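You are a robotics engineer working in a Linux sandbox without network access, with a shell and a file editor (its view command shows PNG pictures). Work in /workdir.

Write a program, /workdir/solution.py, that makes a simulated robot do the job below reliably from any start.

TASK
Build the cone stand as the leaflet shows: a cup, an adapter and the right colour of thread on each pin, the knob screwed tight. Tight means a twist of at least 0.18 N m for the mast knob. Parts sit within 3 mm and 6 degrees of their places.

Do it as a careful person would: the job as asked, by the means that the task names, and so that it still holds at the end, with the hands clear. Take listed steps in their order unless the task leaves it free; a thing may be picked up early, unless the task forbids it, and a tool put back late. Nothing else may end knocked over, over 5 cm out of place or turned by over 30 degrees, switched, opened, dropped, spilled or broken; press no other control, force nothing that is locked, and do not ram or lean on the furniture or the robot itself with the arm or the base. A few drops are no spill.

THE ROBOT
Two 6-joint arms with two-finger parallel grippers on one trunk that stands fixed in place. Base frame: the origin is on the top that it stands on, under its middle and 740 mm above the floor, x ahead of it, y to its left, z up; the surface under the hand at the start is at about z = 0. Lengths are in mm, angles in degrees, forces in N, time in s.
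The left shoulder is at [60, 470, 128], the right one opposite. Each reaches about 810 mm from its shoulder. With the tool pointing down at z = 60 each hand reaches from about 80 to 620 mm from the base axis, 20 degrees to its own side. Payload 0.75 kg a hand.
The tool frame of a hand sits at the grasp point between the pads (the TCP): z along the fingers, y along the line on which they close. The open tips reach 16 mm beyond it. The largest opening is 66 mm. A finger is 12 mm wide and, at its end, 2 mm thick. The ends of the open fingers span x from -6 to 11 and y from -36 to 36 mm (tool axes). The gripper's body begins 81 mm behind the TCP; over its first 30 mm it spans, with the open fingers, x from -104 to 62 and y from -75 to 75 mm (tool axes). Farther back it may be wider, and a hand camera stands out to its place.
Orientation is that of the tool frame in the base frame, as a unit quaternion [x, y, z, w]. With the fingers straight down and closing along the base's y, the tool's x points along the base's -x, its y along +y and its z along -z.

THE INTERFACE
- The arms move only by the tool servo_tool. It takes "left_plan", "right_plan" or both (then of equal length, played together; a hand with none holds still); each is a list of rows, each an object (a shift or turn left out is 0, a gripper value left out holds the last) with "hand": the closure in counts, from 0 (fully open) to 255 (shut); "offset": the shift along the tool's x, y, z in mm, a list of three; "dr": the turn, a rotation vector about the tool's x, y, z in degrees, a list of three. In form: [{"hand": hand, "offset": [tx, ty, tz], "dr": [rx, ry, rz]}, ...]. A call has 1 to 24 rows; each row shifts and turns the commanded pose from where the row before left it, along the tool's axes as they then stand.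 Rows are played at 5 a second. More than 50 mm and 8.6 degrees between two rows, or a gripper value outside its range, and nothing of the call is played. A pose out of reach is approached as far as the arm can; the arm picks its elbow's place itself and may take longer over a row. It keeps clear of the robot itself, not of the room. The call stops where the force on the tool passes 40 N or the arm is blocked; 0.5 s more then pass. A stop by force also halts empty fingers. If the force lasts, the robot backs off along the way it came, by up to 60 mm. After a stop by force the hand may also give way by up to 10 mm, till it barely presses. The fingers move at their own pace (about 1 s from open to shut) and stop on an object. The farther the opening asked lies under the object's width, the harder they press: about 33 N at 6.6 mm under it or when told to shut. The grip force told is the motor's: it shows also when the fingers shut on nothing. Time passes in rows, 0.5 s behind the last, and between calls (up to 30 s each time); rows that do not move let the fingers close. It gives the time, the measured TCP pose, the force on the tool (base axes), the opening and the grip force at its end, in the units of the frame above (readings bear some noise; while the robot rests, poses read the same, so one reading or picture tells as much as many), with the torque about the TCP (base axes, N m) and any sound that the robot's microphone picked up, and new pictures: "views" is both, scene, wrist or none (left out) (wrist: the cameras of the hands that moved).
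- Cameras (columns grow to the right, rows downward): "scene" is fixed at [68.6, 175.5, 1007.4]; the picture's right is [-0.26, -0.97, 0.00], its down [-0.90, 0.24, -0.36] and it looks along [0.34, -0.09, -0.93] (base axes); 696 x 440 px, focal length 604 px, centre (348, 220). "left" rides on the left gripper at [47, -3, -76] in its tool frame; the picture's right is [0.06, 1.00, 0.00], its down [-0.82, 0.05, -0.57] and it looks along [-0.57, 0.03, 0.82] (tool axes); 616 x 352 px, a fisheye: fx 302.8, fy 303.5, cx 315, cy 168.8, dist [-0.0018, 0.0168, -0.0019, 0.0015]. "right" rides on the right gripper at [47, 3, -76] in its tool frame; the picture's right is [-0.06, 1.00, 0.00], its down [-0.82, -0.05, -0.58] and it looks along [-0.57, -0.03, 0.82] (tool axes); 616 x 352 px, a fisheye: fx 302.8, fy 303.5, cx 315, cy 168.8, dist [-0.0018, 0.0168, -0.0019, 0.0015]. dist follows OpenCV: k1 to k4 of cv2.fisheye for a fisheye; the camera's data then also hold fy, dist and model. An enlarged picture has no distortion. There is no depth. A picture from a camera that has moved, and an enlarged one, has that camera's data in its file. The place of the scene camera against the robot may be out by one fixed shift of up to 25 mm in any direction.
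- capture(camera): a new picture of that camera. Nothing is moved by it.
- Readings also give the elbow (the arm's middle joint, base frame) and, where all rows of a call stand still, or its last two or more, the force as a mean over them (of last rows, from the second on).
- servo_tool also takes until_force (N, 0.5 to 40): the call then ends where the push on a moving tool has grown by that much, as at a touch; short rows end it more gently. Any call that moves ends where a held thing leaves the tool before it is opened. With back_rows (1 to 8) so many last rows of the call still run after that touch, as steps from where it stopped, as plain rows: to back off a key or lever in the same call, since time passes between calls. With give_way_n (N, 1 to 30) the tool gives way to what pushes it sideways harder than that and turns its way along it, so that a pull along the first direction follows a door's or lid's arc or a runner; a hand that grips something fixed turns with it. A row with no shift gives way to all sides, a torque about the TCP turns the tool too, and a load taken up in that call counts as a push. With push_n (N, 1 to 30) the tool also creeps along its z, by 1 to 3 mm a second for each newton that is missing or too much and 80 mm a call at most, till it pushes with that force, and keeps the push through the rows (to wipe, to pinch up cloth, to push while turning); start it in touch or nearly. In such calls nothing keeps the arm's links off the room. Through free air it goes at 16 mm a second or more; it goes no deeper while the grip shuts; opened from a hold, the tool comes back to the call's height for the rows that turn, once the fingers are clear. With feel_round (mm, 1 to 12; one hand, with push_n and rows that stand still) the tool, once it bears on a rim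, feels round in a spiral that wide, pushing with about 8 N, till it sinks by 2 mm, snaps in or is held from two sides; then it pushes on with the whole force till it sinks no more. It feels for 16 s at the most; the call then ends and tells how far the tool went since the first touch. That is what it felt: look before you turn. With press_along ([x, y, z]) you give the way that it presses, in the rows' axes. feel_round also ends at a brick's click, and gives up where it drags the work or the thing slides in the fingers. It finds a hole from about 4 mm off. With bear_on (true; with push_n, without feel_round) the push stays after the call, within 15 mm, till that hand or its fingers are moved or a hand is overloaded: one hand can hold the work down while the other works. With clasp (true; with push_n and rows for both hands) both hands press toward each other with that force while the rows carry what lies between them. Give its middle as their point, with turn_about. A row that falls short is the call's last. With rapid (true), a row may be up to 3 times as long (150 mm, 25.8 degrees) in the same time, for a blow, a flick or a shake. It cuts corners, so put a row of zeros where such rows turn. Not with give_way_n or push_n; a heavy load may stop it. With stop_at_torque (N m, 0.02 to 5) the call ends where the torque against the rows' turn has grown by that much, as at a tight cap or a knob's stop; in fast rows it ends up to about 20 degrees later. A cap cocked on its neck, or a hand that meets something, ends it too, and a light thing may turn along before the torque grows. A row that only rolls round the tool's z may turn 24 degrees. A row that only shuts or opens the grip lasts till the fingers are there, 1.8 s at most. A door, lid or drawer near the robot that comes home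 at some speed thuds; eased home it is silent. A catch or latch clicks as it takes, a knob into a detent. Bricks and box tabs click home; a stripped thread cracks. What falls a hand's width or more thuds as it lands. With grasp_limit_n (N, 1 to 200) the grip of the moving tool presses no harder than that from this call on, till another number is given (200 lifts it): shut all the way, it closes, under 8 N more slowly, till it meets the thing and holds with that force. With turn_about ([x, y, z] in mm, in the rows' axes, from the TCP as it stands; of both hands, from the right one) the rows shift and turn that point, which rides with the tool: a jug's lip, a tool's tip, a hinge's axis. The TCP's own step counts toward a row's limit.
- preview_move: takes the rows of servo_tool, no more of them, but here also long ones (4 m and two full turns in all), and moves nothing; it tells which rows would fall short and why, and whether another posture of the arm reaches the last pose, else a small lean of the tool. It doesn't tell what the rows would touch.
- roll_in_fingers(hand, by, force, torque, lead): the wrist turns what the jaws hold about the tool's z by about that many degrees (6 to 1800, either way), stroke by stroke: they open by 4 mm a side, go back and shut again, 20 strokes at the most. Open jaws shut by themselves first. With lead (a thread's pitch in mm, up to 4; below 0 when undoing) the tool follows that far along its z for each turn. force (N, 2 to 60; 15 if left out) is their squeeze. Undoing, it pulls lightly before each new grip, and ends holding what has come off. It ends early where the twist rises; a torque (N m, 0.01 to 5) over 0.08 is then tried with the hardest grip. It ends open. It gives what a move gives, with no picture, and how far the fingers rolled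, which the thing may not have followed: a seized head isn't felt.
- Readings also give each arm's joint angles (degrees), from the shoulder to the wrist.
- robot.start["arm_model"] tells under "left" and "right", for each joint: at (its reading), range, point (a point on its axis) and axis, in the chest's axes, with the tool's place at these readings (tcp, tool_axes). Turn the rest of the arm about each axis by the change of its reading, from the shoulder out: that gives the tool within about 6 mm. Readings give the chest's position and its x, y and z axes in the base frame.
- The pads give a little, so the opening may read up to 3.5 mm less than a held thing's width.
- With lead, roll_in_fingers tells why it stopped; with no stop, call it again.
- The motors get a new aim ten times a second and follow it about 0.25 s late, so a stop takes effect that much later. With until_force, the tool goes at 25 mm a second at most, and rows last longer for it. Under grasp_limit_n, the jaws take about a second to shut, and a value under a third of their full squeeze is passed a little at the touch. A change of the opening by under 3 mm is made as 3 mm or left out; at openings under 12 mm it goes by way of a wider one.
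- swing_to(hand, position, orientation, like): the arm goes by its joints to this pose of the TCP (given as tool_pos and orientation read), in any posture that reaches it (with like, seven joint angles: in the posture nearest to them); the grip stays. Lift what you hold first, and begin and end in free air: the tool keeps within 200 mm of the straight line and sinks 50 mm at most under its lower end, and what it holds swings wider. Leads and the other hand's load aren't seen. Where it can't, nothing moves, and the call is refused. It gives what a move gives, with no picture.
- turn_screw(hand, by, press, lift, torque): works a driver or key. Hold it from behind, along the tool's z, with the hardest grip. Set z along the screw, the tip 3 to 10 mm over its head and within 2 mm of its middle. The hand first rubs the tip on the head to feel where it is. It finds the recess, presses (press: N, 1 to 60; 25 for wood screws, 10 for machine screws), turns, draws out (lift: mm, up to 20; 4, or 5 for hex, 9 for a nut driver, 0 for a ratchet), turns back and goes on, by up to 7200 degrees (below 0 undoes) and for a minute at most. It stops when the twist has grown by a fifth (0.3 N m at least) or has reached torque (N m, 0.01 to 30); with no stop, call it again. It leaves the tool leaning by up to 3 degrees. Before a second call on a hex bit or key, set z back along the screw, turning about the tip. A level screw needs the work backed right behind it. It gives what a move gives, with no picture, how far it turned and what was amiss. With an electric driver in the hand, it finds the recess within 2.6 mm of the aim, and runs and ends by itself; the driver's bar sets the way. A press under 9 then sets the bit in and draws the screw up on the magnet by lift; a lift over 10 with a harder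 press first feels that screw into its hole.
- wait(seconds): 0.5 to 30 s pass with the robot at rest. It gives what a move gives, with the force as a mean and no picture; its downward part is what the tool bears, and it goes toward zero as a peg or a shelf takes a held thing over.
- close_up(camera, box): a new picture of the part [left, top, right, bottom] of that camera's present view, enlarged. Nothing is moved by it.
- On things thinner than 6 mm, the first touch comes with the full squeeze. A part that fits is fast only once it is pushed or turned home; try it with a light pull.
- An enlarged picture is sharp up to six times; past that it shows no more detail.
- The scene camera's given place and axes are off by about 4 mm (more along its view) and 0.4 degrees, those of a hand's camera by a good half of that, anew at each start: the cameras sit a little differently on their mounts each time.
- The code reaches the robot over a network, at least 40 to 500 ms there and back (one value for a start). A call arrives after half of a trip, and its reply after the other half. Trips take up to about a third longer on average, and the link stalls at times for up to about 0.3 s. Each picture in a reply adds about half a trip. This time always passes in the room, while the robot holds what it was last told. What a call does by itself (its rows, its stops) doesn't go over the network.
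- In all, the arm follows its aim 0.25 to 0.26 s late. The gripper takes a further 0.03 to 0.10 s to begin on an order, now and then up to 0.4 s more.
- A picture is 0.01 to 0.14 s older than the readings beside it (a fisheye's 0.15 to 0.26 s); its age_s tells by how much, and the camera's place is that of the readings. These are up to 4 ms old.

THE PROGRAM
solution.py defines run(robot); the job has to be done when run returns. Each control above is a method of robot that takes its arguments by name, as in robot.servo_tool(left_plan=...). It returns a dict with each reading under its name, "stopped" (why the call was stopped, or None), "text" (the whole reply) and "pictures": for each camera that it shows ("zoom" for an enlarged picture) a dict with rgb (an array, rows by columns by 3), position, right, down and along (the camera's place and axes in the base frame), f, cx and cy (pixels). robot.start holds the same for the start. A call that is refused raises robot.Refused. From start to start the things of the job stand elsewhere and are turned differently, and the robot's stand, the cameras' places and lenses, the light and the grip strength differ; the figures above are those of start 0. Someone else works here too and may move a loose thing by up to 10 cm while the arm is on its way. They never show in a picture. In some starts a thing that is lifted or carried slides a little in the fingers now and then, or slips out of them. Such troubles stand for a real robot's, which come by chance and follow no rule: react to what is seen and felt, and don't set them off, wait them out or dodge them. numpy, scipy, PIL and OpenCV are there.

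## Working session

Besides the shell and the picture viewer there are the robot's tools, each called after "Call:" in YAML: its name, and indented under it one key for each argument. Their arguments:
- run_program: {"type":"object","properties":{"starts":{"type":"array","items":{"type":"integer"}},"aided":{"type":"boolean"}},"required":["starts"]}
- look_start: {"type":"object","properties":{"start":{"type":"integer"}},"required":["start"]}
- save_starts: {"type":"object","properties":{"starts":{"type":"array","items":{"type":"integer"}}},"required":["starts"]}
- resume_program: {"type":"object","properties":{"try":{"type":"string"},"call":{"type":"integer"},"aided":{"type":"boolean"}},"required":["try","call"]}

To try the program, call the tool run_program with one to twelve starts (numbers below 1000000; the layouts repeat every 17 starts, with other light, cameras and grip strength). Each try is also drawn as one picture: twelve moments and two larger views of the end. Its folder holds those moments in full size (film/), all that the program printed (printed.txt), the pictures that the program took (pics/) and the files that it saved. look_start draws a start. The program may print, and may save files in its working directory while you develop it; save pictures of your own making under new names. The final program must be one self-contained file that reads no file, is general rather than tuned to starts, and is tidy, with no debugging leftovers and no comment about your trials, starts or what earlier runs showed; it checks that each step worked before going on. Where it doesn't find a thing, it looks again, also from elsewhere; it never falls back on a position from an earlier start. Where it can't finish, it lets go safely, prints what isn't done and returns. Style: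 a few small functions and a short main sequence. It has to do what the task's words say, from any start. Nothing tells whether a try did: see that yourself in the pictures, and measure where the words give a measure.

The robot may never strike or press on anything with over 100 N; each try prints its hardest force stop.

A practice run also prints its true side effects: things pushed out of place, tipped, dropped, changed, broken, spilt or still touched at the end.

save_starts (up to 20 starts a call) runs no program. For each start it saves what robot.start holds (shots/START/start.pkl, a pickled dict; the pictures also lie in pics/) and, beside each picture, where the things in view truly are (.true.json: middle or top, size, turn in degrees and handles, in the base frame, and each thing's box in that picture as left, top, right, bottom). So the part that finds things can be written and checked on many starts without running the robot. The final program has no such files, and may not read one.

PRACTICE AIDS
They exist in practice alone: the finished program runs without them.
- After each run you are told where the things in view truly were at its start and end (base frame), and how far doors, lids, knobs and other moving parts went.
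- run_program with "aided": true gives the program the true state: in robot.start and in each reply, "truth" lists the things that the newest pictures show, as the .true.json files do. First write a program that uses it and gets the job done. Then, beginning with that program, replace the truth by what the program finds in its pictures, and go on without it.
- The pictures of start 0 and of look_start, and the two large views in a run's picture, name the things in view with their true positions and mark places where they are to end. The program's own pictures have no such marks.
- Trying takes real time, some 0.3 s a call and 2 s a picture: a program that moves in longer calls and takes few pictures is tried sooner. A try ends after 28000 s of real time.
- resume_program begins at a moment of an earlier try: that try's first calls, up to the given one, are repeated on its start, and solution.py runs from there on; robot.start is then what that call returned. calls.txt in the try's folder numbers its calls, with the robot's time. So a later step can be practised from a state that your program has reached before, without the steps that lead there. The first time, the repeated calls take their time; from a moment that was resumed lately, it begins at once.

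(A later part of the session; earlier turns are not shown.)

```bash
cd /workdir; cat src/f_cell.py
```

```text
# ---------------------------------------------------------------- the table

ARM_DOUBT = np.r_[10, 10, 4, .5, .5, 1, [2.5] * 6, [2.5] * 3, [.3] * 3]
# Looks for each arm's calibration: the point from the base's middle, the hand's yaw and tilt, the camera's distance.
TOURS = dict(left=[(0, 170, -10, -15, 320), (0, 0, 0, -10, 300), (0, 80, -130, -10, 240), (0, 50, 20, 20, 260), (-40, 50, 150, -5, 260),
                   (-80, -90, -120, -5, 290), (0, -60, -90, 0, 210), (50, 190, 60, 0, 270)],
             right=[(0, -150, 20, 15, 280), (-90, -200, 110, 0, 300), (-70, -280, 170, -10, 280), (40, -260, 50, -5, 330),
                    (-40, -320, -40, 0, 300), (140, -300, 40, 10, 300)])
BACK_OFF = shift(-60 * Z)


class Table:
    """What is known of the things on the table, and the arms' ways among them."""

    def __init__(self, robot):
        reply = dict(robot.start)
        self.left, self.right = Arm(robot, 'left', reply), Arm(robot, 'right', reply)
        self.fixtures, self.loose, self.fitted = [Thing(POST, np.eye(4))], [], []
        self.base = self.mat = None
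        self.working, self.last_seen = self.right, None

    @property
    def things(self):
        return self.fixtures + self.loose + self.fitted

    def floor(self, place):
        """The point of the base's plate, the mat or the table under a place."""
        over = lambda thing, z: thing.distance(np.r_[place[:2], z][None]) < 0
        return np.r_[place[:2], MAT_TOP if self.mat is None else MAT_TOP * over(self.mat, 4) + PLATE_TOP * over(self.base, 14)]

    def room(self, place, ignore=None, most=60):
        """How far the nearest thing is from the space just over a place."""
        column = self.floor(place) + np.outer((5, 15, 30), Z)
        others = [thing for thing in self.things if thing not in (ignore, self.mat, self.base)]
        return min(thing.distance(column, most) for thing in others)

    def crowding(self, tools, width, load=None, ignore=None, room=8):
        """Grows as the hand and its load come near to things at these poses; over 100 they touch."""
        small = fingers(round(width)).skin if load is None else np.vstack([fingers(round(width)).skin, load])
        cost = 0
        for points, spare, wanted in (small, 0, room), (PALM.skin, 4, 20):
            points = np.vstack([apply(tool, points) for tool in tools])
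            gaps = np.array([points[:, 2].min()] + [thing.distance(points) for thing in self.things if thing is not ignore]) - spare
            cost += (10 * np.maximum(0, 1 - gaps / wanted) ** 2 + 100 * (gaps < 0.5)).sum()
        return cost

    def travel(self, arm, goal):
        """Swings an arm to the goal over whatever lies between, with the other arm out of the way."""
        if arm is not self.working:
            self.park(self.working)
            self.working = arm
        start, end = arm.q, arm.joints(goal)
        if end is None:
            raise Trouble('a pose is out of reach')
        load = apply(arm.held, arm.load.shape.skin) if arm.load else None
        best = np.inf, None
        for lift in (0, 4, 8, 13, 19, 26):
            raised = [q - np.radians([0, lift, 0, 0, 0, 0]) for q in (start, end)]
            path = arm.route(start, *raised, end) if lift else arm.route(start, end)
            tools = [arm.tool(q) for q in path] + [arm.tool((q + after) / 2) for q, after in zip(path, path[1:])]
            cost = self.crowding(tools, arm.width, load, arm.load, room=20) + lift / 8
            if cost < best[0]:
                best = cost, path
            if best[0] < (lift + 4) / 8:
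                break
        arm.follow(best[1])

    def park(self, arm):
        side = np.sign(arm.chain.points[1, 1])
        self.travel(arm, shift(240, 420 * side, 250) @ hand_down(-20 * side))

    def look(self, arm, point, yaw, tilt=0, distance=300, radius=None):
        """A view of the point, a wide one unless told otherwise, from as near to that stance as the arm can go."""
        goal = hand_down(yaw, tilt)
        goal[:3, 3] = point - apply(goal, arm.mount[:3, 3] + distance * np.array([-0.4, 0, 0.917]))
        homeward = shift(25 * unit((arm.chain.points[1] - goal[:3, 3]) * (1, 1, 0)))
        for _ in range(12):
            if arm.joints(goal) is not None and self.crowding([goal], 66, room=25) < 3:
                break
            goal = homeward @ goal
        self.travel(arm, goal)
        if arm.width < 60:
            arm.open(66)
        return View(arm, point, radius or distance)

    def detect(self, kind, views, count=1, spread=(10, 10, 3, 5, 5, 10), needed=0.62):
        """Things of a kind that the views show, the clearest first."""
        found, height = [], dict(mat=MAT_TOP, base=20, mast=28, bar=26).get(kind.name, MAT_TOP + 2 + kind.middle[2] * 0.7)
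        spots = (spot for spot in blobs(kind, views, self.fixtures[:2], height) if self.room(spot[0]) > min(10, kind.width / 3))
        for place, yaw in itertools.islice(spots, count + 4):
            point = self.floor(place) + Z * dict(mat=-MAT_TOP, mast=10, bar=10).get(kind.name, 0)
            near = [view for view in views if view.shows(np.r_[place, height][None], self.fixtures[:2])[0]]
            near = sorted(near, key=lambda view: norm(view.camera[:3, 3] - point))[:3]
            guesses = [Thing(kind, kind.resting(turn(Z, yaw) @ rest, point)) for rest in kind.rests]
            best = max(guesses, key=lambda guess: locate(guess, near, self.things, spread, tries=1))
            scores = sorted(locate(Thing(kind, best.pose), [view], self.things, (1, 1, .5, .3, .3, .3), tries=1) for view in near)
            note('detect', kind=kind.name, place=place, scores=scores, middle=best.middle)
            found.append((np.mean(scores[-2:]), best))
            clear = []
            for score, thing in sorted(found, key=lambda pair: -pair[0]):
                if score > needed and all(norm(thing.middle - other.middle) > 15 for _, other in clear):
                    clear.append((score, thing))
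            found = clear[:count]
            if len(found) == count and found[-1][0] > 0.8:
                break
        return [thing for _, thing in found]

    def adjust(self, views, reaches):
        """Fits the errors of the views' arm to the base's and mat's edges; for the left arm, their places too."""
        arm, marks = views[0].arm, [mark for mark in (self.base, self.mat) if mark]
        starts, doubt = [mark.pose for mark in marks], 1 if arm is self.left else 1e-4

        def assign(state):
            arm.errors = state[:18]
            for mark, start, (x, y, yaw) in zip(marks, starts, state[18:].reshape(-1, 3)):
                mark.pose = nudged(start, np.array([x, y, 0, 0, 0, yaw]))
        spread = np.r_[ARM_DOUBT, np.tile([40, 40, 8], len(marks)) * doubt]
        return agreement(solve(list(itertools.product(views, marks)), self.things, assign, spread, reaches,
                               np.r_[arm.errors, np.zeros(3 * len(marks))]))

    def sight_base(self, arm):
        """Finds the base with an arm that is not calibrated yet, and gives that view."""
        side = np.sign(arm.chain.points[1, 1])
        for x, y, yaw in (370, 110, 65), (370, 20, 75), (370, 200, 85), (300, 110, 45), (420, 110, 90):
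            view = self.look(arm, np.array([x, y, MAT_TOP]), -yaw * side, 7 - 8 * side, 355 - 25 * side)
            known, self.fixtures = self.fixtures, self.fixtures[:1]
            bases = self.detect(BASE, [view], spread=(30, 30, 20, 5, 5, 10), needed=0.72)
            self.fixtures = known
            for base in bases:
                self.base = self.base or Thing(BASE, shift(self.floor(base.pose[:, 3])) @ turn(Z, heading(base.pose[:, 0])))
                arm.errors[:6] = gap(arm.stand @ shift(arm.chain.points[1]), self.base.pose @ inv(base.pose) @ shift(arm.chain.points[1]))
                return view
        raise Trouble('the base is not to be seen')

    def calibrate(self, arm):
        """Learns where the arm's tool truly is from a tour of looks at the base and the mat; gives the views."""
        views = [self.sight_base(arm)]
        self.adjust(views, (8, 6, 4))
        for x, y, *stance in TOURS[arm.side]:
            views.append(self.look(arm, self.base.pose[:3, 3] + (x, y, 0), *stance))
            score = self.adjust(views, (24, 12, 6, 3))
            if self.mat is None and len(views) > 2:
                self.find_mat(views)
        note('calibrated', side=arm.side, score=score, errors=arm.errors, base=self.base.pose)
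        if score < 0.55 or self.mat is None:
            raise Trouble(f'the {arm.side} arm could not be calibrated')
        return views

    def find_mat(self, views):
        for self.mat in self.detect(MAT, views, spread=(30, 30, .01, .01, .01, 5)):
            self.mat.pose = shift(*self.mat.pose[:2, 3], 0) @ turn(Z, heading(self.mat.pose[:, 0]) % 180 - 180)
            self.fixtures += [Thing(FURNITURE, self.mat.pose), self.mat, self.base]

    def survey(self):
        """Calibrates both arms and notes where the parts lie."""
        views = self.calibrate(self.left) + self.calibrate(self.right)
        for kind, count in [(BAR, 1), (MAST, 1), (CUP, 4), *((cone, 1) for cone in CONES), (ADAPTER, 4), (KNOB, 1)] * 2:
            missing = count - sum(thing.shape is kind for thing in self.loose)
            self.loose += self.detect(kind, views, missing) if missing else []
        self.fixtures += [Thing(RESTS[thing.shape], thing.pose) for thing in self.loose if thing.shape in RESTS]
        for th in self.loose: note('found', kind=th.shape.name, middle=th.middle, z=th.pose[:3, 2])

    def nearer_arm(self, point):
        return min(self.left, self.right, key=lambda arm: norm(arm.chain.points[1] - point) - 120 * (arm is self.left))

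    def find(self, kind):
        """A loose thing of the kind; if none is known, looks where it was seen last, and then all over the table."""
        middle = self.base.pose[:3, 3]
        looks = [(self.last_seen, yaw) for yaw in (0, -80, 80) if self.last_seen is not None]
        looks += [(middle + (x, y, 0), 0) for y in (0, 180, 360, -180, -360) for x in (-150, 0, 130)]
        for point, yaw in looks:
            if not any(thing.shape is kind for thing in self.loose):
                arm = self.nearer_arm(point)
                view = self.look(arm, self.floor(point), heading(point - arm.chain.points[1]) + yaw)
                self.loose += self.detect(kind, [view])
        for thing in self.loose:
            if thing.shape is kind:
                return thing
        raise Trouble(f'no {kind.name} is to be seen')

    def lose(self, thing):
        self.last_seen = thing.middle
        self.loose[:] = [other for other in self.loose if other is not thing]

    def free_spots(self, thing, count=3):
        """Flat, free points that both arms reach well."""
        spots = [self.floor(place) for place in itertools.product(range(170, 340, 20), range(-160, 170, 20))]
        ring = lathe((28, 0), sides=8)
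        spots = [spot for spot in spots if all(self.floor(spot + step)[2] == spot[2] <= MAT_TOP for step in ring)]
        spots.sort(key=lambda spot: max(norm(arm.chain.points[1] - spot) for arm in (self.left, self.right)) - 5 * self.room(spot, thing))
        chosen = []
        for spot in spots:
            if all(norm(spot - other) > 45 for other in chosen):
                chosen.append(spot)
        return chosen[:count]
```

```bash
cd /workdir; cat src/g_work.py src/z_dev.py dev/x4.py dev/x6.py
```

```text
# ---------------------------------------------------------------- handling

HOVER = 18  # how high a load waits over what it is to meet


def strain(q):
    """How awkward a posture is."""
    elbow, roll, bend, spin = np.degrees(q[2:])
    return (roll / 60) ** 2 + (spin / 110) ** 2 + max(0, 4 - elbow / 10) ** 2 + max(0, 3 - bend / 10) ** 2


class Plan:
    """The best way for an arm to carry a thing to one of some places; its cost is over 100 if there is none."""

    def __init__(self, table, arm, thing, places, tilts, rise):
        self.table, self.arm, self.thing, self.kind, self.cost = table, arm, thing, thing.shape, np.inf
        for short, tilt in itertools.product((0, 4), tilts):
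            grasp, cost = self.kind.grasp(tilt, short), 10 * short + abs(tilt) / 10
            if cost < self.cost:
                taking, start = self.stance([thing.pose], grasp, self.kind.width + 20, 30)
                if cost + taking < self.cost:
                    giving, end = self.stance(places, grasp, self.kind.width + 8, rise)
                    if cost + taking + giving < self.cost:
                        self.cost, self.grasp, self.start, self.end = cost + taking + giving, grasp, start, end

    def stance(self, places, grasp, width, rise):
        """The cost of the best way to have the hand round the thing at one of the places, and the thing's pose for it."""
        options, best = [], (np.inf, None)
        for place in (place @ turn(Z, yaw) for place in places for yaw in self.kind.twins):
            tool = place @ grasp
            if tool[2, 2] < -0.42 and abs(tool[2, 1]) < 0.14:
                postures = [self.arm.joints(goal) for goal in (tool, tool @ shift(-25 * Z), shift(rise * Z) @ tool)]
                if all(q is not None for q in postures):
                    options.append((max(map(strain, postures)) + 20 * abs(tool[2, 1]), place, tool))
        for cost, place, tool in sorted(options, key=lambda option: option[0]):
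            if cost < best[0]:
                cost += self.table.crowding([tool, tool @ BACK_OFF], min(66, width), ignore=self.thing)
                best = min(best, (cost, place), key=lambda option: option[0])
        return best


def backed_off(arm, tool):
    """The pose behind this one, as far back as the arm reaches."""
    poses = [tool @ shift(-back * Z) for back in range(60, 0, -5)]
    return next((goal for goal in poses if arm.joints(shift(3 * Z) @ goal) is not None), tool)


def sight(table, arm, thing, spread):
    """Measures a thing in a close picture."""
    return locate(thing, [View(arm, thing.middle, thing.shape.radius + 15)], table.things, spread)


def pick(table, plan):
    """Takes the thing, after a close look at it."""
    arm, thing, kind = plan.arm, plan.thing, plan.kind
    note('plan', kind=kind.name, side=arm.side, cost=plan.cost, grasp=plan.grasp, start=plan.start, end=plan.end)
    thing.pose = plan.start
    table.travel(arm, backed_off(arm, thing.pose @ plan.grasp))
    arm.open(66)
    if sight(table, arm, thing, (4, 4, 1.5, 2, 2, 2)) < 0.55:
        table.lose(thing)
        raise Trouble(f'the {kind.name} is not where it was')
    arm.open(kind.width + 20)
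    tool = thing.pose @ plan.grasp
    arm.slide(tool @ shift(-25 * Z), tool @ shift(-3 * Z), pace=15)
    arm.settle(tool, 1.0)
    arm.shut(kind.force)
    note('shut', miss=gap(tool, arm.tool()), width=arm.width, force=arm.reply[arm.side + '_finger_force'])
    table.lose(thing)
    if not -6 < arm.width - kind.width < 5:
        raise Trouble(f'the fingers did not get the {kind.name}')
    arm.load, arm.held, arm.origin = thing, inv(arm.tool()) @ thing.pose, thing.pose
    arm.held[1, 3] -= apply(arm.held, Z * kind.height)[1]
    arm.slide(shift(30 * Z) @ arm.tool(), pace=12)


def gauge(arm):
    """Measures how the load sits in the fingers."""
    load, kind = arm.load, arm.load.shape
    view = View(arm, apply(arm.tool() @ arm.held, Z * min(kind.middle[2], 20)), min(kind.radius, 50) + 10)
    load.pose = view.tool @ arm.held
    if locate(load, [view], [], (2, 0.7, 2, 1.5, 5, 1.5), view.tool @ shift(Z * kind.depth)) < 0.4:
        raise Trouble(f'the {kind.name} is not in the fingers as it should be')
    arm.held = inv(view.tool) @ load.pose


def holding(arm, place, height=0.0):
    """The tool's pose that holds the load so high over the place."""
    return place @ shift(Z * height) @ inv(arm.held)


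def release(table, arm):
    """Lets go, backs off, and gives the thing where a look then shows it."""
    thing, kind = arm.load, arm.load.shape
    thing.pose, arm.load = arm.tool() @ arm.held, None
    table.lose(thing)
    arm.open(kind.width + 8)
    arm.slide(backed_off(arm, arm.tool()), pace=15)
    arm.open(66)
    if sight(table, arm, thing, (2, 2, 3, 3, 3, 2)) < 0.5:
        raise Trouble(f'the {kind.name} did not stay where it was put')
    return thing


def set_down(table, arm, place):
    table.travel(arm, shift(30 * Z) @ holding(arm, place))
    gauge(arm)
    arm.slide(shift(5 * Z) @ holding(arm, place), pace=12)
    arm.slide(shift(-1 * Z) @ holding(arm, place), pace=3, free=False)
    table.loose.insert(0, release(table, arm))


def restage(table, thing):
    """Stands the thing up where both arms reach it or, failing that, lays it so that it can be stood up."""
    kind, spots = thing.shape, table.free_spots(thing)
    standing, arms = thing.pose[2, 2] > 0.7, (table.left, table.right)
    places = [shift(spot) for spot in spots]
    plans = [Plan(table, arm, thing, places, kind.tilts if standing else (35, 45, 55, -35, -45, -55), 30) for arm in arms]
    if min(plan.cost for plan in plans) > 100 and not standing:
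        for arm in arms:
            yaws = [heading(arm.chain.points[1] - spot) - heading(thing.pose[:, 2]) for spot in spots]
            places = [kind.resting(turn(Z, yaw) @ pose(axes=thing.pose[:3, :3]), spot) for yaw, spot in zip(yaws, spots)]
            plans.append(Plan(table, arm, thing, places, (90, 70, 110, -90, -70, -110), 30))
    plan = min(plans, key=lambda plan: plan.cost)
    if plan.cost > 100:
        raise Trouble(f'the {kind.name} lies where no hand can take it')
    pick(table, plan)
    set_down(table, plan.arm, plan.end)


def witness(table, load, mast):
    """Measures the left hand's load against the mast's head, from two sides with the right hand's camera."""
    head, views, table.working = apply(mast.pose, Z * STUD_TOP), [], table.right
    things = [thing for thing in table.things if thing is not mast] + [load, Thing(fingers(load.shape.width), table.left.tool())]
    for yaw in sorted((40, 100), key=lambda yaw: abs(yaw - heading(table.right.tool()[:, 2]))):
        view, seen = table.look(table.right, head, yaw, 50, 260, min(load.shape.radius, 50) + 15), Thing(MAST, mast.pose)
        if locate(seen, [view], things, (2, 2, .7, .1, .1, 2), shift(head)) < 0.4:
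            raise Trouble('the mast is not where it was')
        view.fix = shift(head - apply(seen.pose, Z * STUD_TOP))
        views.append(view)
    return locate(load, views, things + [mast], (1.5, 1.5, 1.5, 1.5, 1.5, 0.5), shift(load.pose[:3, 3]))


def aim(table, arm, mate, place):
    """Measures the hovering load and its mate."""
    gauge(arm)
    if mate is table.base:
        locate(mate, [View(arm, place[:3, 3], 250)], table.things + [arm.load], (1, 1, .01, .01, .01, .3))
    elif witness(table, arm.load, mate) > 0.4:
        arm.held = inv(arm.tool()) @ arm.load.pose


def height(arm, place):
    """How high the load is over its place."""
    return (inv(place) @ arm.tool() @ arm.held)[2, 3]


def enter(arm, place, mouth):
    """Lines the load up with the mouth, which it meets at that height over its place, and tells whether it went in."""
    arm.settle(holding(arm, place, mouth + HOVER - 3), 1.0)
    arm.slide(holding(arm, place, mouth + 4), pace=6)
    arm.trim(arm.held[:3, 3], apply(place, Z * mouth), arm.load.shape.play)
    note('trimmed', at=(inv(place) @ arm.tool() @ arm.held)[:3, 3], q=np.degrees(arm.q))
    arm.dip(arm.held[:3, 3], apply(place, Z * (mouth - 5)))
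    note('dipped', at=(inv(place) @ arm.tool() @ arm.held)[:3, 3] - Z * mouth, q=np.degrees(arm.q), force=arm.reply[arm.side + '_contact_force'])
    return height(arm, place) < mouth - 1.8


def lower(arm, place):
    """Lowers the load to its place and tells whether it got there."""
    arm.slide(holding(arm, place, -1), pace=10, free=False)
    note('lowered', at=(inv(place) @ arm.tool() @ arm.held)[:3, 3], force=arm.reply[arm.side + '_contact_force'])
    return height(arm, place) < 3


def insert(table, arm, mate, seat, mouth):
    """Brings the load over its pin, socket, spigot or stud, and puts it on as far as it goes without turning."""
    table.travel(arm, holding(arm, mate.pose @ seat, mouth + HOVER))
    for attempt in range(4):
        aim(table, arm, mate, mate.pose @ seat)
        place = mate.pose @ seat
        if enter(arm, place, mouth) and (arm.load.shape is KNOB or lower(arm, place)):
            return place
        arm.slide(holding(arm, place, mouth + HOVER), pace=12, free=False)
    raise Trouble(f'the {arm.load.shape.name} does not go home')


def fetch(table, kind, place, rise):
    """Gets a part into the left hand, so held that it can go to the place; gives that place as the hand needs it turned."""
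    for _ in range(4):
        thing = table.find(kind)
        plan = Plan(table, table.left, thing, [place], kind.tilts, rise)
        if plan.cost < 100:
            pick(table, plan)
            return plan.end
        restage(table, thing)
    raise Trouble(f'the {kind.name} cannot be brought within reach')


def recover(table):
    """Frees the working hand: a load goes back to where it was taken from."""
    arm = table.working
    arm.call('wait', seconds=1)
    if arm.load and arm.width > 5:
        set_down(table, arm, arm.origin)
        return
    if arm.load:
        table.last_seen, arm.load = apply(arm.tool() @ arm.held, arm.load.shape.middle), None
    arm.open(arm.width + 10)
    arm.slide(backed_off(arm, arm.tool()), free=False)


def fit(table, kind, mate, seat, mouth):
    """Fetches a part and puts it on its seat."""
    arm = table.left
    snap(table)
    seat = inv(mate.pose) @ fetch(table, kind, mate.pose @ seat, mouth + HOVER)
    snap(table)
    place = insert(table, arm, mate, seat, mouth)
    thing = release(table, arm)
    note('fitted', kind=kind.name, miss=gap(place, thing.pose))
    table.fitted.append(thing)
    return thing


def persist(table, action, *arguments):
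    for attempt in range(6):
        try:
            if attempt:
                recover(table)
            return action(table, *arguments)
        except Trouble as trouble:
            note('TROUBLE', what=str(trouble))
            last = trouble
    raise last

def note(tag, /, **k):
    np.set_printoptions(precision=2, suppress=True, linewidth=200)
    f = lambda v: ('%.2f' % v if isinstance(v, float) else str(np.r_[v[:3, 3], gap(np.eye(4), v)[3:]]) if np.shape(v) == (4, 4) else str(np.array(v)) if isinstance(v, (list, tuple)) else str(v))
    line = ' '.join([str(getattr(DEV.get('rec'), 'n', '')), tag] + ['%s=%s' % (a, f(b)) for a, b in k.items()])
    if DEV.get('rec'):
        DEV['rec'].note(tag, **k)
        open('log.txt', 'a').write(line + '\n')
    else:
        print(line)
DEV = {}

def note_fit(thing, start, views, things, spread, pivot, score, tries):
    if DEV.get('rec'):
        name = lambda t: getattr(t.shape, 'name', None)
        DEV['rec'].note('fit', kind=name(thing), start=start, end=thing.pose, views=[v.n for v in views], spread=spread, pivot=pivot, score=score,
                        things=[(name(t), t.pose) for t in things if name(t) and t is not thing], why=__import__('sys')._getframe(2).f_code.co_name)
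        open('log.txt', 'a').write('%d   fit %s %s score=%.2f tries=%d moved=%s\n' % (DEV['rec'].n, __import__('sys')._getframe(2).f_code.co_name, name(thing), score, tries, gap(inv(pivot) @ start, inv(pivot) @ thing.pose)))

def snap(T):
    import pickle
    if DEV.get('rec'):
        nm = lambda t: t.shape.name if hasattr(t.shape, 'name') else 'post' if t.shape is POST else 'furniture' if t.shape is FURNITURE else 'rest ' + [k.name for k in RESTS if RESTS[k] is t.shape][0]
        arm = lambda a: dict(errors=a.errors, lag=a.lag, lag_cov=a.lag_cov, aim=a.aim, reply={k: v for k, v in a.reply.items() if k != 'pictures'}, held=a.held, load=a.load and nm(a.load))
        pickle.dump(dict(left=arm(T.left), right=arm(T.right), working=T.working.side, **{k: [(nm(t), t.pose) for t in getattr(T, k)] for k in ('fixtures', 'loose', 'fitted')}),
                    open(DEV.get('dir', '.') + '/snap_%d.pkl' % DEV['rec'].n, 'wb'))
        note('snap', fitted=len(T.fitted))

def resumed(robot, run, n):
    import pickle
    from rec import read
    L = read(f'/workdir/runs/{run}/rec.pkl')
    robot.start = ([k['start'] for name, k, r in L if name == 'note:start'] + [L[0][2]])[0]
    S, T = pickle.load(open(f'/workdir/runs/{run}/snap_{n}.pkl', 'rb')), Table(robot)
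    K = {k.name: k for k in [BASE, MAT, CUP, ADAPTER, MAST, BAR, KNOB] + CONES} | {'post': POST, 'furniture': FURNITURE} | {'rest ' + k.name: v for k, v in RESTS.items()}
    for k in 'fixtures', 'loose', 'fitted':
        setattr(T, k, [Thing(K[a], p) for a, p in S[k]])
    T.mat, T.base, T.working = T.fixtures[2], T.fixtures[3], getattr(T, S['working'])
    for a in T.left, T.right:
        r = S[a.side].pop('reply'); a.__dict__.update(S[a.side]); a.side == S['working'] and a.reply.update(r); a.aim = a.aim if a.aim is None or a.aim.shape == (6,) else a.chain.inverse(a.aim); a.load = a.load and Thing(K[a.load], np.eye(4))
        if DEV.get('rec'): note('calibrated', side=a.side, errors=a.errors, base=T.base.pose)
    if DEV.get('rec'): DEV['rec'].note('start', start=robot.start); DEV['rec'].n = n
    return T
def run(robot):
    robot=DEV['rec']=Rec(robot); T=Table(robot)
    T.survey()
    for kinds,z in ([CUP]*4,PLATE_TOP),([ADAPTER]*4,PLATE_TOP+CUP_FLOOR),(CONES,PLATE_TOP+CUP_FLOOR):
        for kind,x in zip(kinds,PINS):
            fit(T,kind,T.base,shift(x,0,z),PIN_TOP-z)
    mast=fit(T,MAST,T.base,shift(0,0,PLATE_TOP),SOCKET_TOP-PLATE_TOP)
def run(robot):
    robot=DEV['rec']=Rec(robot); T=resumed(robot,'014_start0',474); mast,bar=T.fitted[-2:]
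    arm=T.left; R=T.right; mouth=STUD_TOP-SHOULDER-BAR_TOP
    seat=shift(0,0,SHOULDER+BAR_TOP); seat=min((seat@turn(Z,y) for y in range(360)),key=lambda p: norm(gap(holding(arm,mast.pose@p,13),arm.tool())[3:]))
    arm.slide(shift(12*Z)@arm.tool())
    place=insert(T,arm,mast,seat,mouth); P=apply(place,Z*10)
    def say(t,look=True):
        tr=b=None
        if look:
            v=View(R,P,65); tr={x['name'].split()[-1]:(x.get('yaw'),x.get('tilt'),x['centre'][2]) for x in robot.last.get('truth',[]) if x['name'] in('square mast','thread guide bar','mast knob')}
            B=Thing(BAR,bar.pose); s=locate(B,[v],[Thing(KNOB,place),Thing(fingers(round(arm.width)),arm.tool())],(1.5,1.5,.7,.5,.5,3)); b=gap(T.base.pose,B.pose)[5]
        note(t,Tq=arm.reply['left_ft_torque'][2],q=arm.reply['left_joint angles'][6],heard=arm.reply.get('heard'),bar=b,tr=tr); return b
    say('in'); arm.roll(-ROLL_LIMIT,8,sink=3); say('first')
    def regrip(force):
        arm.open(36); arm.roll(ROLL_LIMIT,23)
        arm.settle(shift(apply(place,Z*24))@hand_down(heading(-arm.tool()[:,0])),1.0); arm.shut(force)
    for i in range(12):
        regrip(12)
        st=arm.roll(-ROLL_LIMIT,16,stop_at_torque=.12); say('stroke',i<2 or st)
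        if st: break
    regrip(30); say('gripped')
    for i in range(30):
        arm.roll(np.degrees(arm.aim[5])-3,1.5); say('slow',False)
        if arm.reply['left_ft_torque'][2]>.33: break
    say('tight')
    for i in range(12):
        arm.roll(np.degrees(arm.aim[5])+2.5,1.5)
        if say('back')>-1 or arm.reply['left_ft_torque'][2]<-.13: break
    arm.open(40); say('open'); arm.slide(shift(40*Z)@arm.tool()); say('clear')
```

```bash
cd /workdir; cat dev/rec.py dev/off.py dev/ed.py dev/sf.py dev/t17.py; ls runs; cat runs/024*/log.txt | cut -c1-220
```

```text
import pickle,time,atexit
class Rec:
    """dev: records all calls and replies"""
    def __init__(s,robot):
        s._r=robot; s.start=robot.start; s.Refused=robot.Refused; s.f=open('rec.pkl','wb'); s.n=0; pickle.dump(('start',{},robot.start),s.f)
    def __getattr__(s,n):
        def f(**k):
            t=time.time(); r=getattr(s._r,n)(**k); r['wall']=time.time()-t; r['cpu']=time.process_time(); s.n+=1; r['n']=s.n; s.last=r; pickle.dump((n,k,r),s.f); s.f.flush()
            if r.get('stopped'): open('log.txt','a').write('%d   [%s stopped: %s]\n'%(s.n,n,r['stopped']))
            return r
        return f
    def note(s,tag,/,**k): pickle.dump(('note:'+tag,k,None),s.f); s.f.flush()
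def read(path):
    L=[]
    with open(path,'rb') as f:
        while True:
            try: L.append(pickle.load(f))
            except EOFError: return L
"""dev: offline replay helpers"""
import sys,time,pickle; sys.path.insert(0,'/workdir/dev')
import sol; from sol import *; from rec import read; import tab
np.set_printoptions(precision=2,suppress=True,linewidth=170)
class FakeRobot:
    def __init__(s,start): s.start=start
def load(run):
    L=read(f'/workdir/runs/{run}/rec.pkl'); rb=FakeRobot(([k['start'] for n,k,r in L if n=='note:start']+[L[0][2]])[0]); arms={s:Arm(rb,s,dict(rb.start)) for s in('left','right')}; views=[]; tag=None; n=0
    for name,k,r in L[1:]:
        if name.startswith('note'):
            if name=='note:view': tag=k.get('name')
            continue
        n=r.get('n',n+1)
        if name=='close_up' and k['camera']!='scene':
            v=View.__new__(View); v.read(arms[k['camera']],r['pictures']['zoom']); v.tag=tag; v.n=n; v.side=k['camera']; views.append(v)
        elif 'left_tool_pos' in r:
            for a in arms.values(): a.reply=r
    return arms,views
def overlay(view,things,others=(),reach=3,sc=1,fingers=False,**o):
    im=cv2.resize(view.rgb[...,::-1],None,fx=sc,fy=sc,interpolation=cv2.INTER_CUBIC)
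    dot=lambda p,c,r=14: cv2.circle(im,tuple(int(v) for v in ((p+.5)*sc-.5)*16),r,c,-1,cv2.LINE_AA,4)
    for t in things:
        fr=inv(view.camera)@t.pose; rows=t.shape.edges; f=np.einsum('ni,nki->nk',inv(fr)[:3,3]-rows[:,0],rows[:,2:4])>0; rows=rows[f[:,0]!=f[:,1]]
        rows=rows[view.shows(apply(t.pose,rows[:,0]),{t,*others},**o)]
        for p in view.pixels(apply(fr,rows[:,0])): dot(p,(0,0,255))
        tr=Trace(view,t,others,reach,**o)
        for p,m in zip(view.pixels(apply(fr,tr.points)),tr.misses()):
            if abs(m)<1: dot(p,(0,255,0))
    if fingers:
        P=apply(inv(view.camera)@view.tool,view.hand.skin); P=P[P[:,2]>3]
        for p in view.pixels(P):
            if abs(p).max()<2000: dot(p,(255,0,255),10)
    cv2.putText(im,str(getattr(view,'n','')),(3,16),0,.6,(255,0,255),2)
    return im
def mont(ims,cols,path='/tmp/m.png',sc=1):
    ims=[cv2.resize(i,None,fx=sc,fy=sc,interpolation=cv2.INTER_AREA) for i in ims]; h=max(i.shape[0] for i in ims); w=max(i.shape[1] for i in ims)
    M=np.zeros((-(-len(ims)//cols)*h,cols*w,3),np.uint8)
    for k,i in enumerate(ims): M[k//cols*h:k//cols*h+i.shape[0],k%cols*w:k%cols*w+i.shape[1]]=i
    cv2.imwrite(path,M)
def notes(run):
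    return [(n[5:],k) for n,k,r in read(f'/workdir/runs/{run}/rec.pkl') if n.startswith('note')]
def calibrated(run):
    arms,V=load(run)
    for t,k in notes(run):
        if t=='calibrated': arms[k['side']].errors=k['errors']; bp=k['base']
    return arms,{v.n:v for v in V},bp
KINDS={k.name:k for k in [BASE,MAT,CUP,ADAPTER,MAST,BAR,KNOB]+CONES}
def fits(run):
    """recorded fits: dicts with live views and things"""
    arms,V,bp=calibrated(run); out=[]
    for t,k in notes(run):
        if t=='fit':
            k=dict(k); k['n']=k['views'][-1]; k['views']=[V[n] for n in k['views']]; k['things']=[Thing(KINDS[n],p) for n,p in k['things']]; k['run']=run; out.append(k)
    return out
def refit(k,**o):
    t=Thing(KINDS[k['kind']],k['start']); s=locate(t,k['views'],k['things'],o.pop('spread',k['spread']),k['pivot'],**o); return t,s
def show(k,t=None,**o):
    t=t or Thing(KINDS[k['kind']],k['end']); im=overlay(k['views'][-1],[t],k['things'],**o)
    cv2.putText(im,k['run'],(60,16),0,.5,(255,0,255),1); return im
def sub(path,*pairs):
    path='/workdir/src/'+path; s=open(path).read()
    for a,b in pairs:
        assert s.count(a)==1,(path,a,s.count(a))
        s=s.replace(a,b)
    open(path,'w').write(s)
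def cut(path,start,end,new):
    path='/workdir/src/'+path; s=open(path).read(); i=s.index(start); j=s.index(end,i) if end else len(s)
    open(path,'w').write(s[:i]+new+s[j:])
"""sf.py run n n n: overlays of recorded fits, refitted with the present code"""
from off import *
F=fits(sys.argv[1]); ims=[]
for n in sys.argv[2:]:
    for k in F:
        if k['n']==int(n):
            t,s=refit(k); print(n,k['kind'],k['why'],'was %.2f now %.2f'%(k['score'],s),gap(inv(k['pivot'])@k['start'],inv(k['pivot'])@t.pose)); ims.append(show(k,t))
mont(ims,2 if len(ims)<5 else 3,sc=1 if len(ims)<5 else .8)
from off import *
L=read(f'/workdir/runs/{sys.argv[1]}/rec.pkl')
for n,k,r in L:
    if r and 'left_tool_pos' in r and int(sys.argv[2])<=r.get('n',0)<=int(sys.argv[3]): print(r['n'],n,r['time'],{a[5:]:b for a,b in r.items() if a in('left_tool_pos','left_contact_force','left_grip_width','left_joint angles')},r.get('heard'))
002_start10
003_start0
004_start0
005_start0
006_start13
006_start8
007_start0
008_start0
009_start0
009_start12
009_start14
010_start0
010_start15
010_start6
011_start0
012_start0
013_start0
014_start0
015_start0
016_start0
017_start0
018_start0
019_start0
020_start0
021_start0
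022_start0
023_start0
024_start0
0 calibrated side=left errors=[ 0.   -0.    1.22  0.04  0.05  0.02  0.12 -0.03  0.37 -2.77 -0.79 -2.02  2.87 -0.33  0.23 -0.32 -0.2   0.03] base=[381.37 156.29   8.    -0.     0.   -89.61]
0 calibrated side=right errors=[ 9.94  1.74  2.17 -0.09 -0.15  0.04  0.28  0.04  0.18  0.27 -0.67  0.64  2.57  3.09 -1.31  0.11  0.06 -0.02] base=[381.37 156.29   8.    -0.     0.   -89.61]
477   fit gauge knob score=0.80 tries=10 moved=[ 0.41  0.02  3.25 -0.04 -1.67  0.  ]
480   fit witness mast score=0.79 tries=10 moved=[-0.67  2.24 -0.17 -0.02 -0.02  0.35]
483   fit witness mast score=0.74 tries=10 moved=[ 0.5  -0.58 -0.01  0.01 -0.04 -1.81]
483   fit witness knob score=0.62 tries=10 moved=[ 0.36  0.18  1.18 -0.75 -0.97  0.01]
486 trim steps=[-0.15  0.28] extra=[0. 0.]
487 trim steps=[-0.16 -0.14] extra=[-0.11  0.  ]
488 trim steps=[0.19 0.48] extra=[-0.11  0.  ]
489 trim steps=[-0.27  0.03] extra=[-0.    0.02]
490 trim steps=[-0.06  0.12] extra=[-0.04  0.  ]
491 trim steps=[-0.05  0.17] extra=[-0.08  0.12]
492 trim steps=[-0.05 -0.08] extra=[-0.    0.12]
493 trim steps=[-0.03  0.06] extra=[-0.02  0.  ]
493 trimmed at=[-0.55 -0.73 14.84] q=[ 44.92  21.02  59.42   1.06 102.44 -43.24]
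494 dipped at=[ 0.37  0.95 -2.05] q=[ 44.91  21.94  59.54   0.95 102.2  -43.29] force=[ 1.4 -0.5  1.9]
495   fit say bar score=0.86 tries=2 moved=[ 0.67  0.81 -0.37  0.27 -0.06 -0.2 ]
495 in Tq=0.02 q=-43.20 heard=None bar=-0.53 tr={'mast': (0.0, 1, 115.0), 'bar': (-91.0, 1, 196.0), 'knob': (-17.0, 1, 214.0)}
497   fit say bar score=0.87 tries=2 moved=[ 2.48 -0.31 -0.51  0.59 -0.05 -0.93]
497 first Tq=0.06 q=-161.30 heard=None bar=-1.26 tr={'mast': (-1.0, 1, 115.0), 'bar': (-91.0, 1, 196.0), 'knob': (-135.0, 1, 214.0)}
505   fit say bar score=0.91 tries=2 moved=[-0.84  2.54 -0.14 -0.38 -0.22 -3.3 ]
505 stroke Tq=0.04 q=-161.40 heard=None bar=-3.63 tr={'mast': (-3.0, 0, 116.0), 'bar': (-94.0, 0, 196.0), 'knob': (-98.0, 0, 213.0)}
510   fit say bar score=0.91 tries=2 moved=[-0.39  2.37 -0.21 -0.37 -0.21 -3.74]
510 stroke Tq=0.07 q=-161.40 heard=None bar=-4.07 tr={'mast': (-3.0, 0, 116.0), 'bar': (-94.0, 0, 196.0), 'knob': (-61.0, 0, 213.0)}
516 stroke Tq=0.04 q=-161.30 heard=None bar=None tr=None
522 stroke Tq=0.06 q=-161.40 heard=None bar=None tr=None
526 stroke Tq=0.04 q=-161.60 heard=None bar=None tr=None
530 stroke Tq=0.01 q=-161.30 heard=None bar=None tr=None
534   [servo_tool stopped: stopped in row 10 (left hand): the torque grew by the amount asked; the commanded pose is now the measured one]
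535   fit say bar score=0.92 tries=2 moved=[-0.6   1.47 -0.49 -0.24 -0.23 -4.  ]
535 stroke Tq=0.00 q=30.10 heard=None bar=-4.33 tr={'mast': (-1.0, 0, 115.0), 'bar': (-94.0, 0, 196.0), 'knob': (-17.0, 0, 208.0)}
540   fit say bar score=0.90 tries=2 moved=[-0.52  1.3  -0.7  -0.06 -0.27 -3.67]
540 gripped Tq=-0.03 q=161.50 heard=None bar=-4.00 tr={'mast': (0.0, 0, 115.0), 'bar': (-94.0, 0, 195.0), 'knob': (-17.0, 0, 208.0)}
541 slow Tq=0.03 q=159.50 heard=None bar=None tr=None
542 slow Tq=0.21 q=156.80 heard=None bar=None tr=None
543 slow Tq=0.23 q=153.80 heard=None bar=None tr=None
544 slow Tq=0.28 q=151.10 heard=None bar=None tr=None
545 slow Tq=0.28 q=147.90 heard=None bar=None tr=None
546 slow Tq=0.35 q=145.00 heard=None bar=None tr=None
547   fit say bar score=0.42 tries=10 moved=[-2.29 -0.2   0.16 -0.3   0.05 -5.23]
547 tight Tq=0.35 q=145.00 heard=None bar=-5.56 tr={'mast': (-4.0, 0, 115.0), 'bar': (-98.0, 0, 195.0), 'knob': (-34.0, 0, 208.0)}
549   fit say bar score=0.45 tries=10 moved=[-2.02 -0.08  0.21 -0.22  0.03 -3.98]
549 back Tq=-0.05 q=146.40 heard=None bar=-4.31 tr={'mast': (-3.0, 0, 115.0), 'bar': (-96.0, 0, 196.0), 'knob': (-32.0, 0, 208.0)}
551   fit say bar score=0.90 tries=2 moved=[-0.38  1.74 -0.63 -0.24 -0.29 -3.76]
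551 back Tq=-0.03 q=148.60 heard=None bar=-4.09 tr={'mast': (0.0, 0, 115.0), 'bar': (-94.0, 0, 196.0), 'knob': (-30.0, 0, 208.0)}
553   fit say bar score=0.90 tries=2 moved=[-0.63  1.93 -0.59 -0.43 -0.22 -1.23]
553 back Tq=-0.03 q=151.30 heard=None bar=-1.56 tr={'mast': (2.0, 0, 115.0), 'bar': (-91.0, 0, 196.0), 'knob': (-27.0, 0, 208.0)}
555   fit say bar score=0.90 tries=2 moved=[-0.36  1.2  -0.59 -0.23 -0.14  0.31]
555 back Tq=-0.22 q=153.20 heard=None bar=-0.02 tr={'mast': (4.0, 0, 115.0), 'bar': (-90.0, 0, 196.0), 'knob': (-26.0, 0, 208.0)}
557   fit say bar score=0.91 tries=2 moved=[-0.54  1.27 -0.77 -0.25 -0.21 -2.11]
557 open Tq=-0.04 q=154.00 heard=None bar=-2.44 tr={'mast': (1.0, 0, 115.0), 'bar': (-92.0, 0, 195.0), 'knob': (-28.0, 0, 208.0)}
559   fit say bar score=0.92 tries=2 moved=[-0.52  1.26 -0.77 -0.25 -0.21 -2.12]
559 clear Tq=0.00 q=154.10 heard=None bar=-2.45 tr={'mast': (1.0, 0, 115.0), 'bar': (-92.0, 0, 195.0), 'knob': (-28.0, 0, 208.0)}
```

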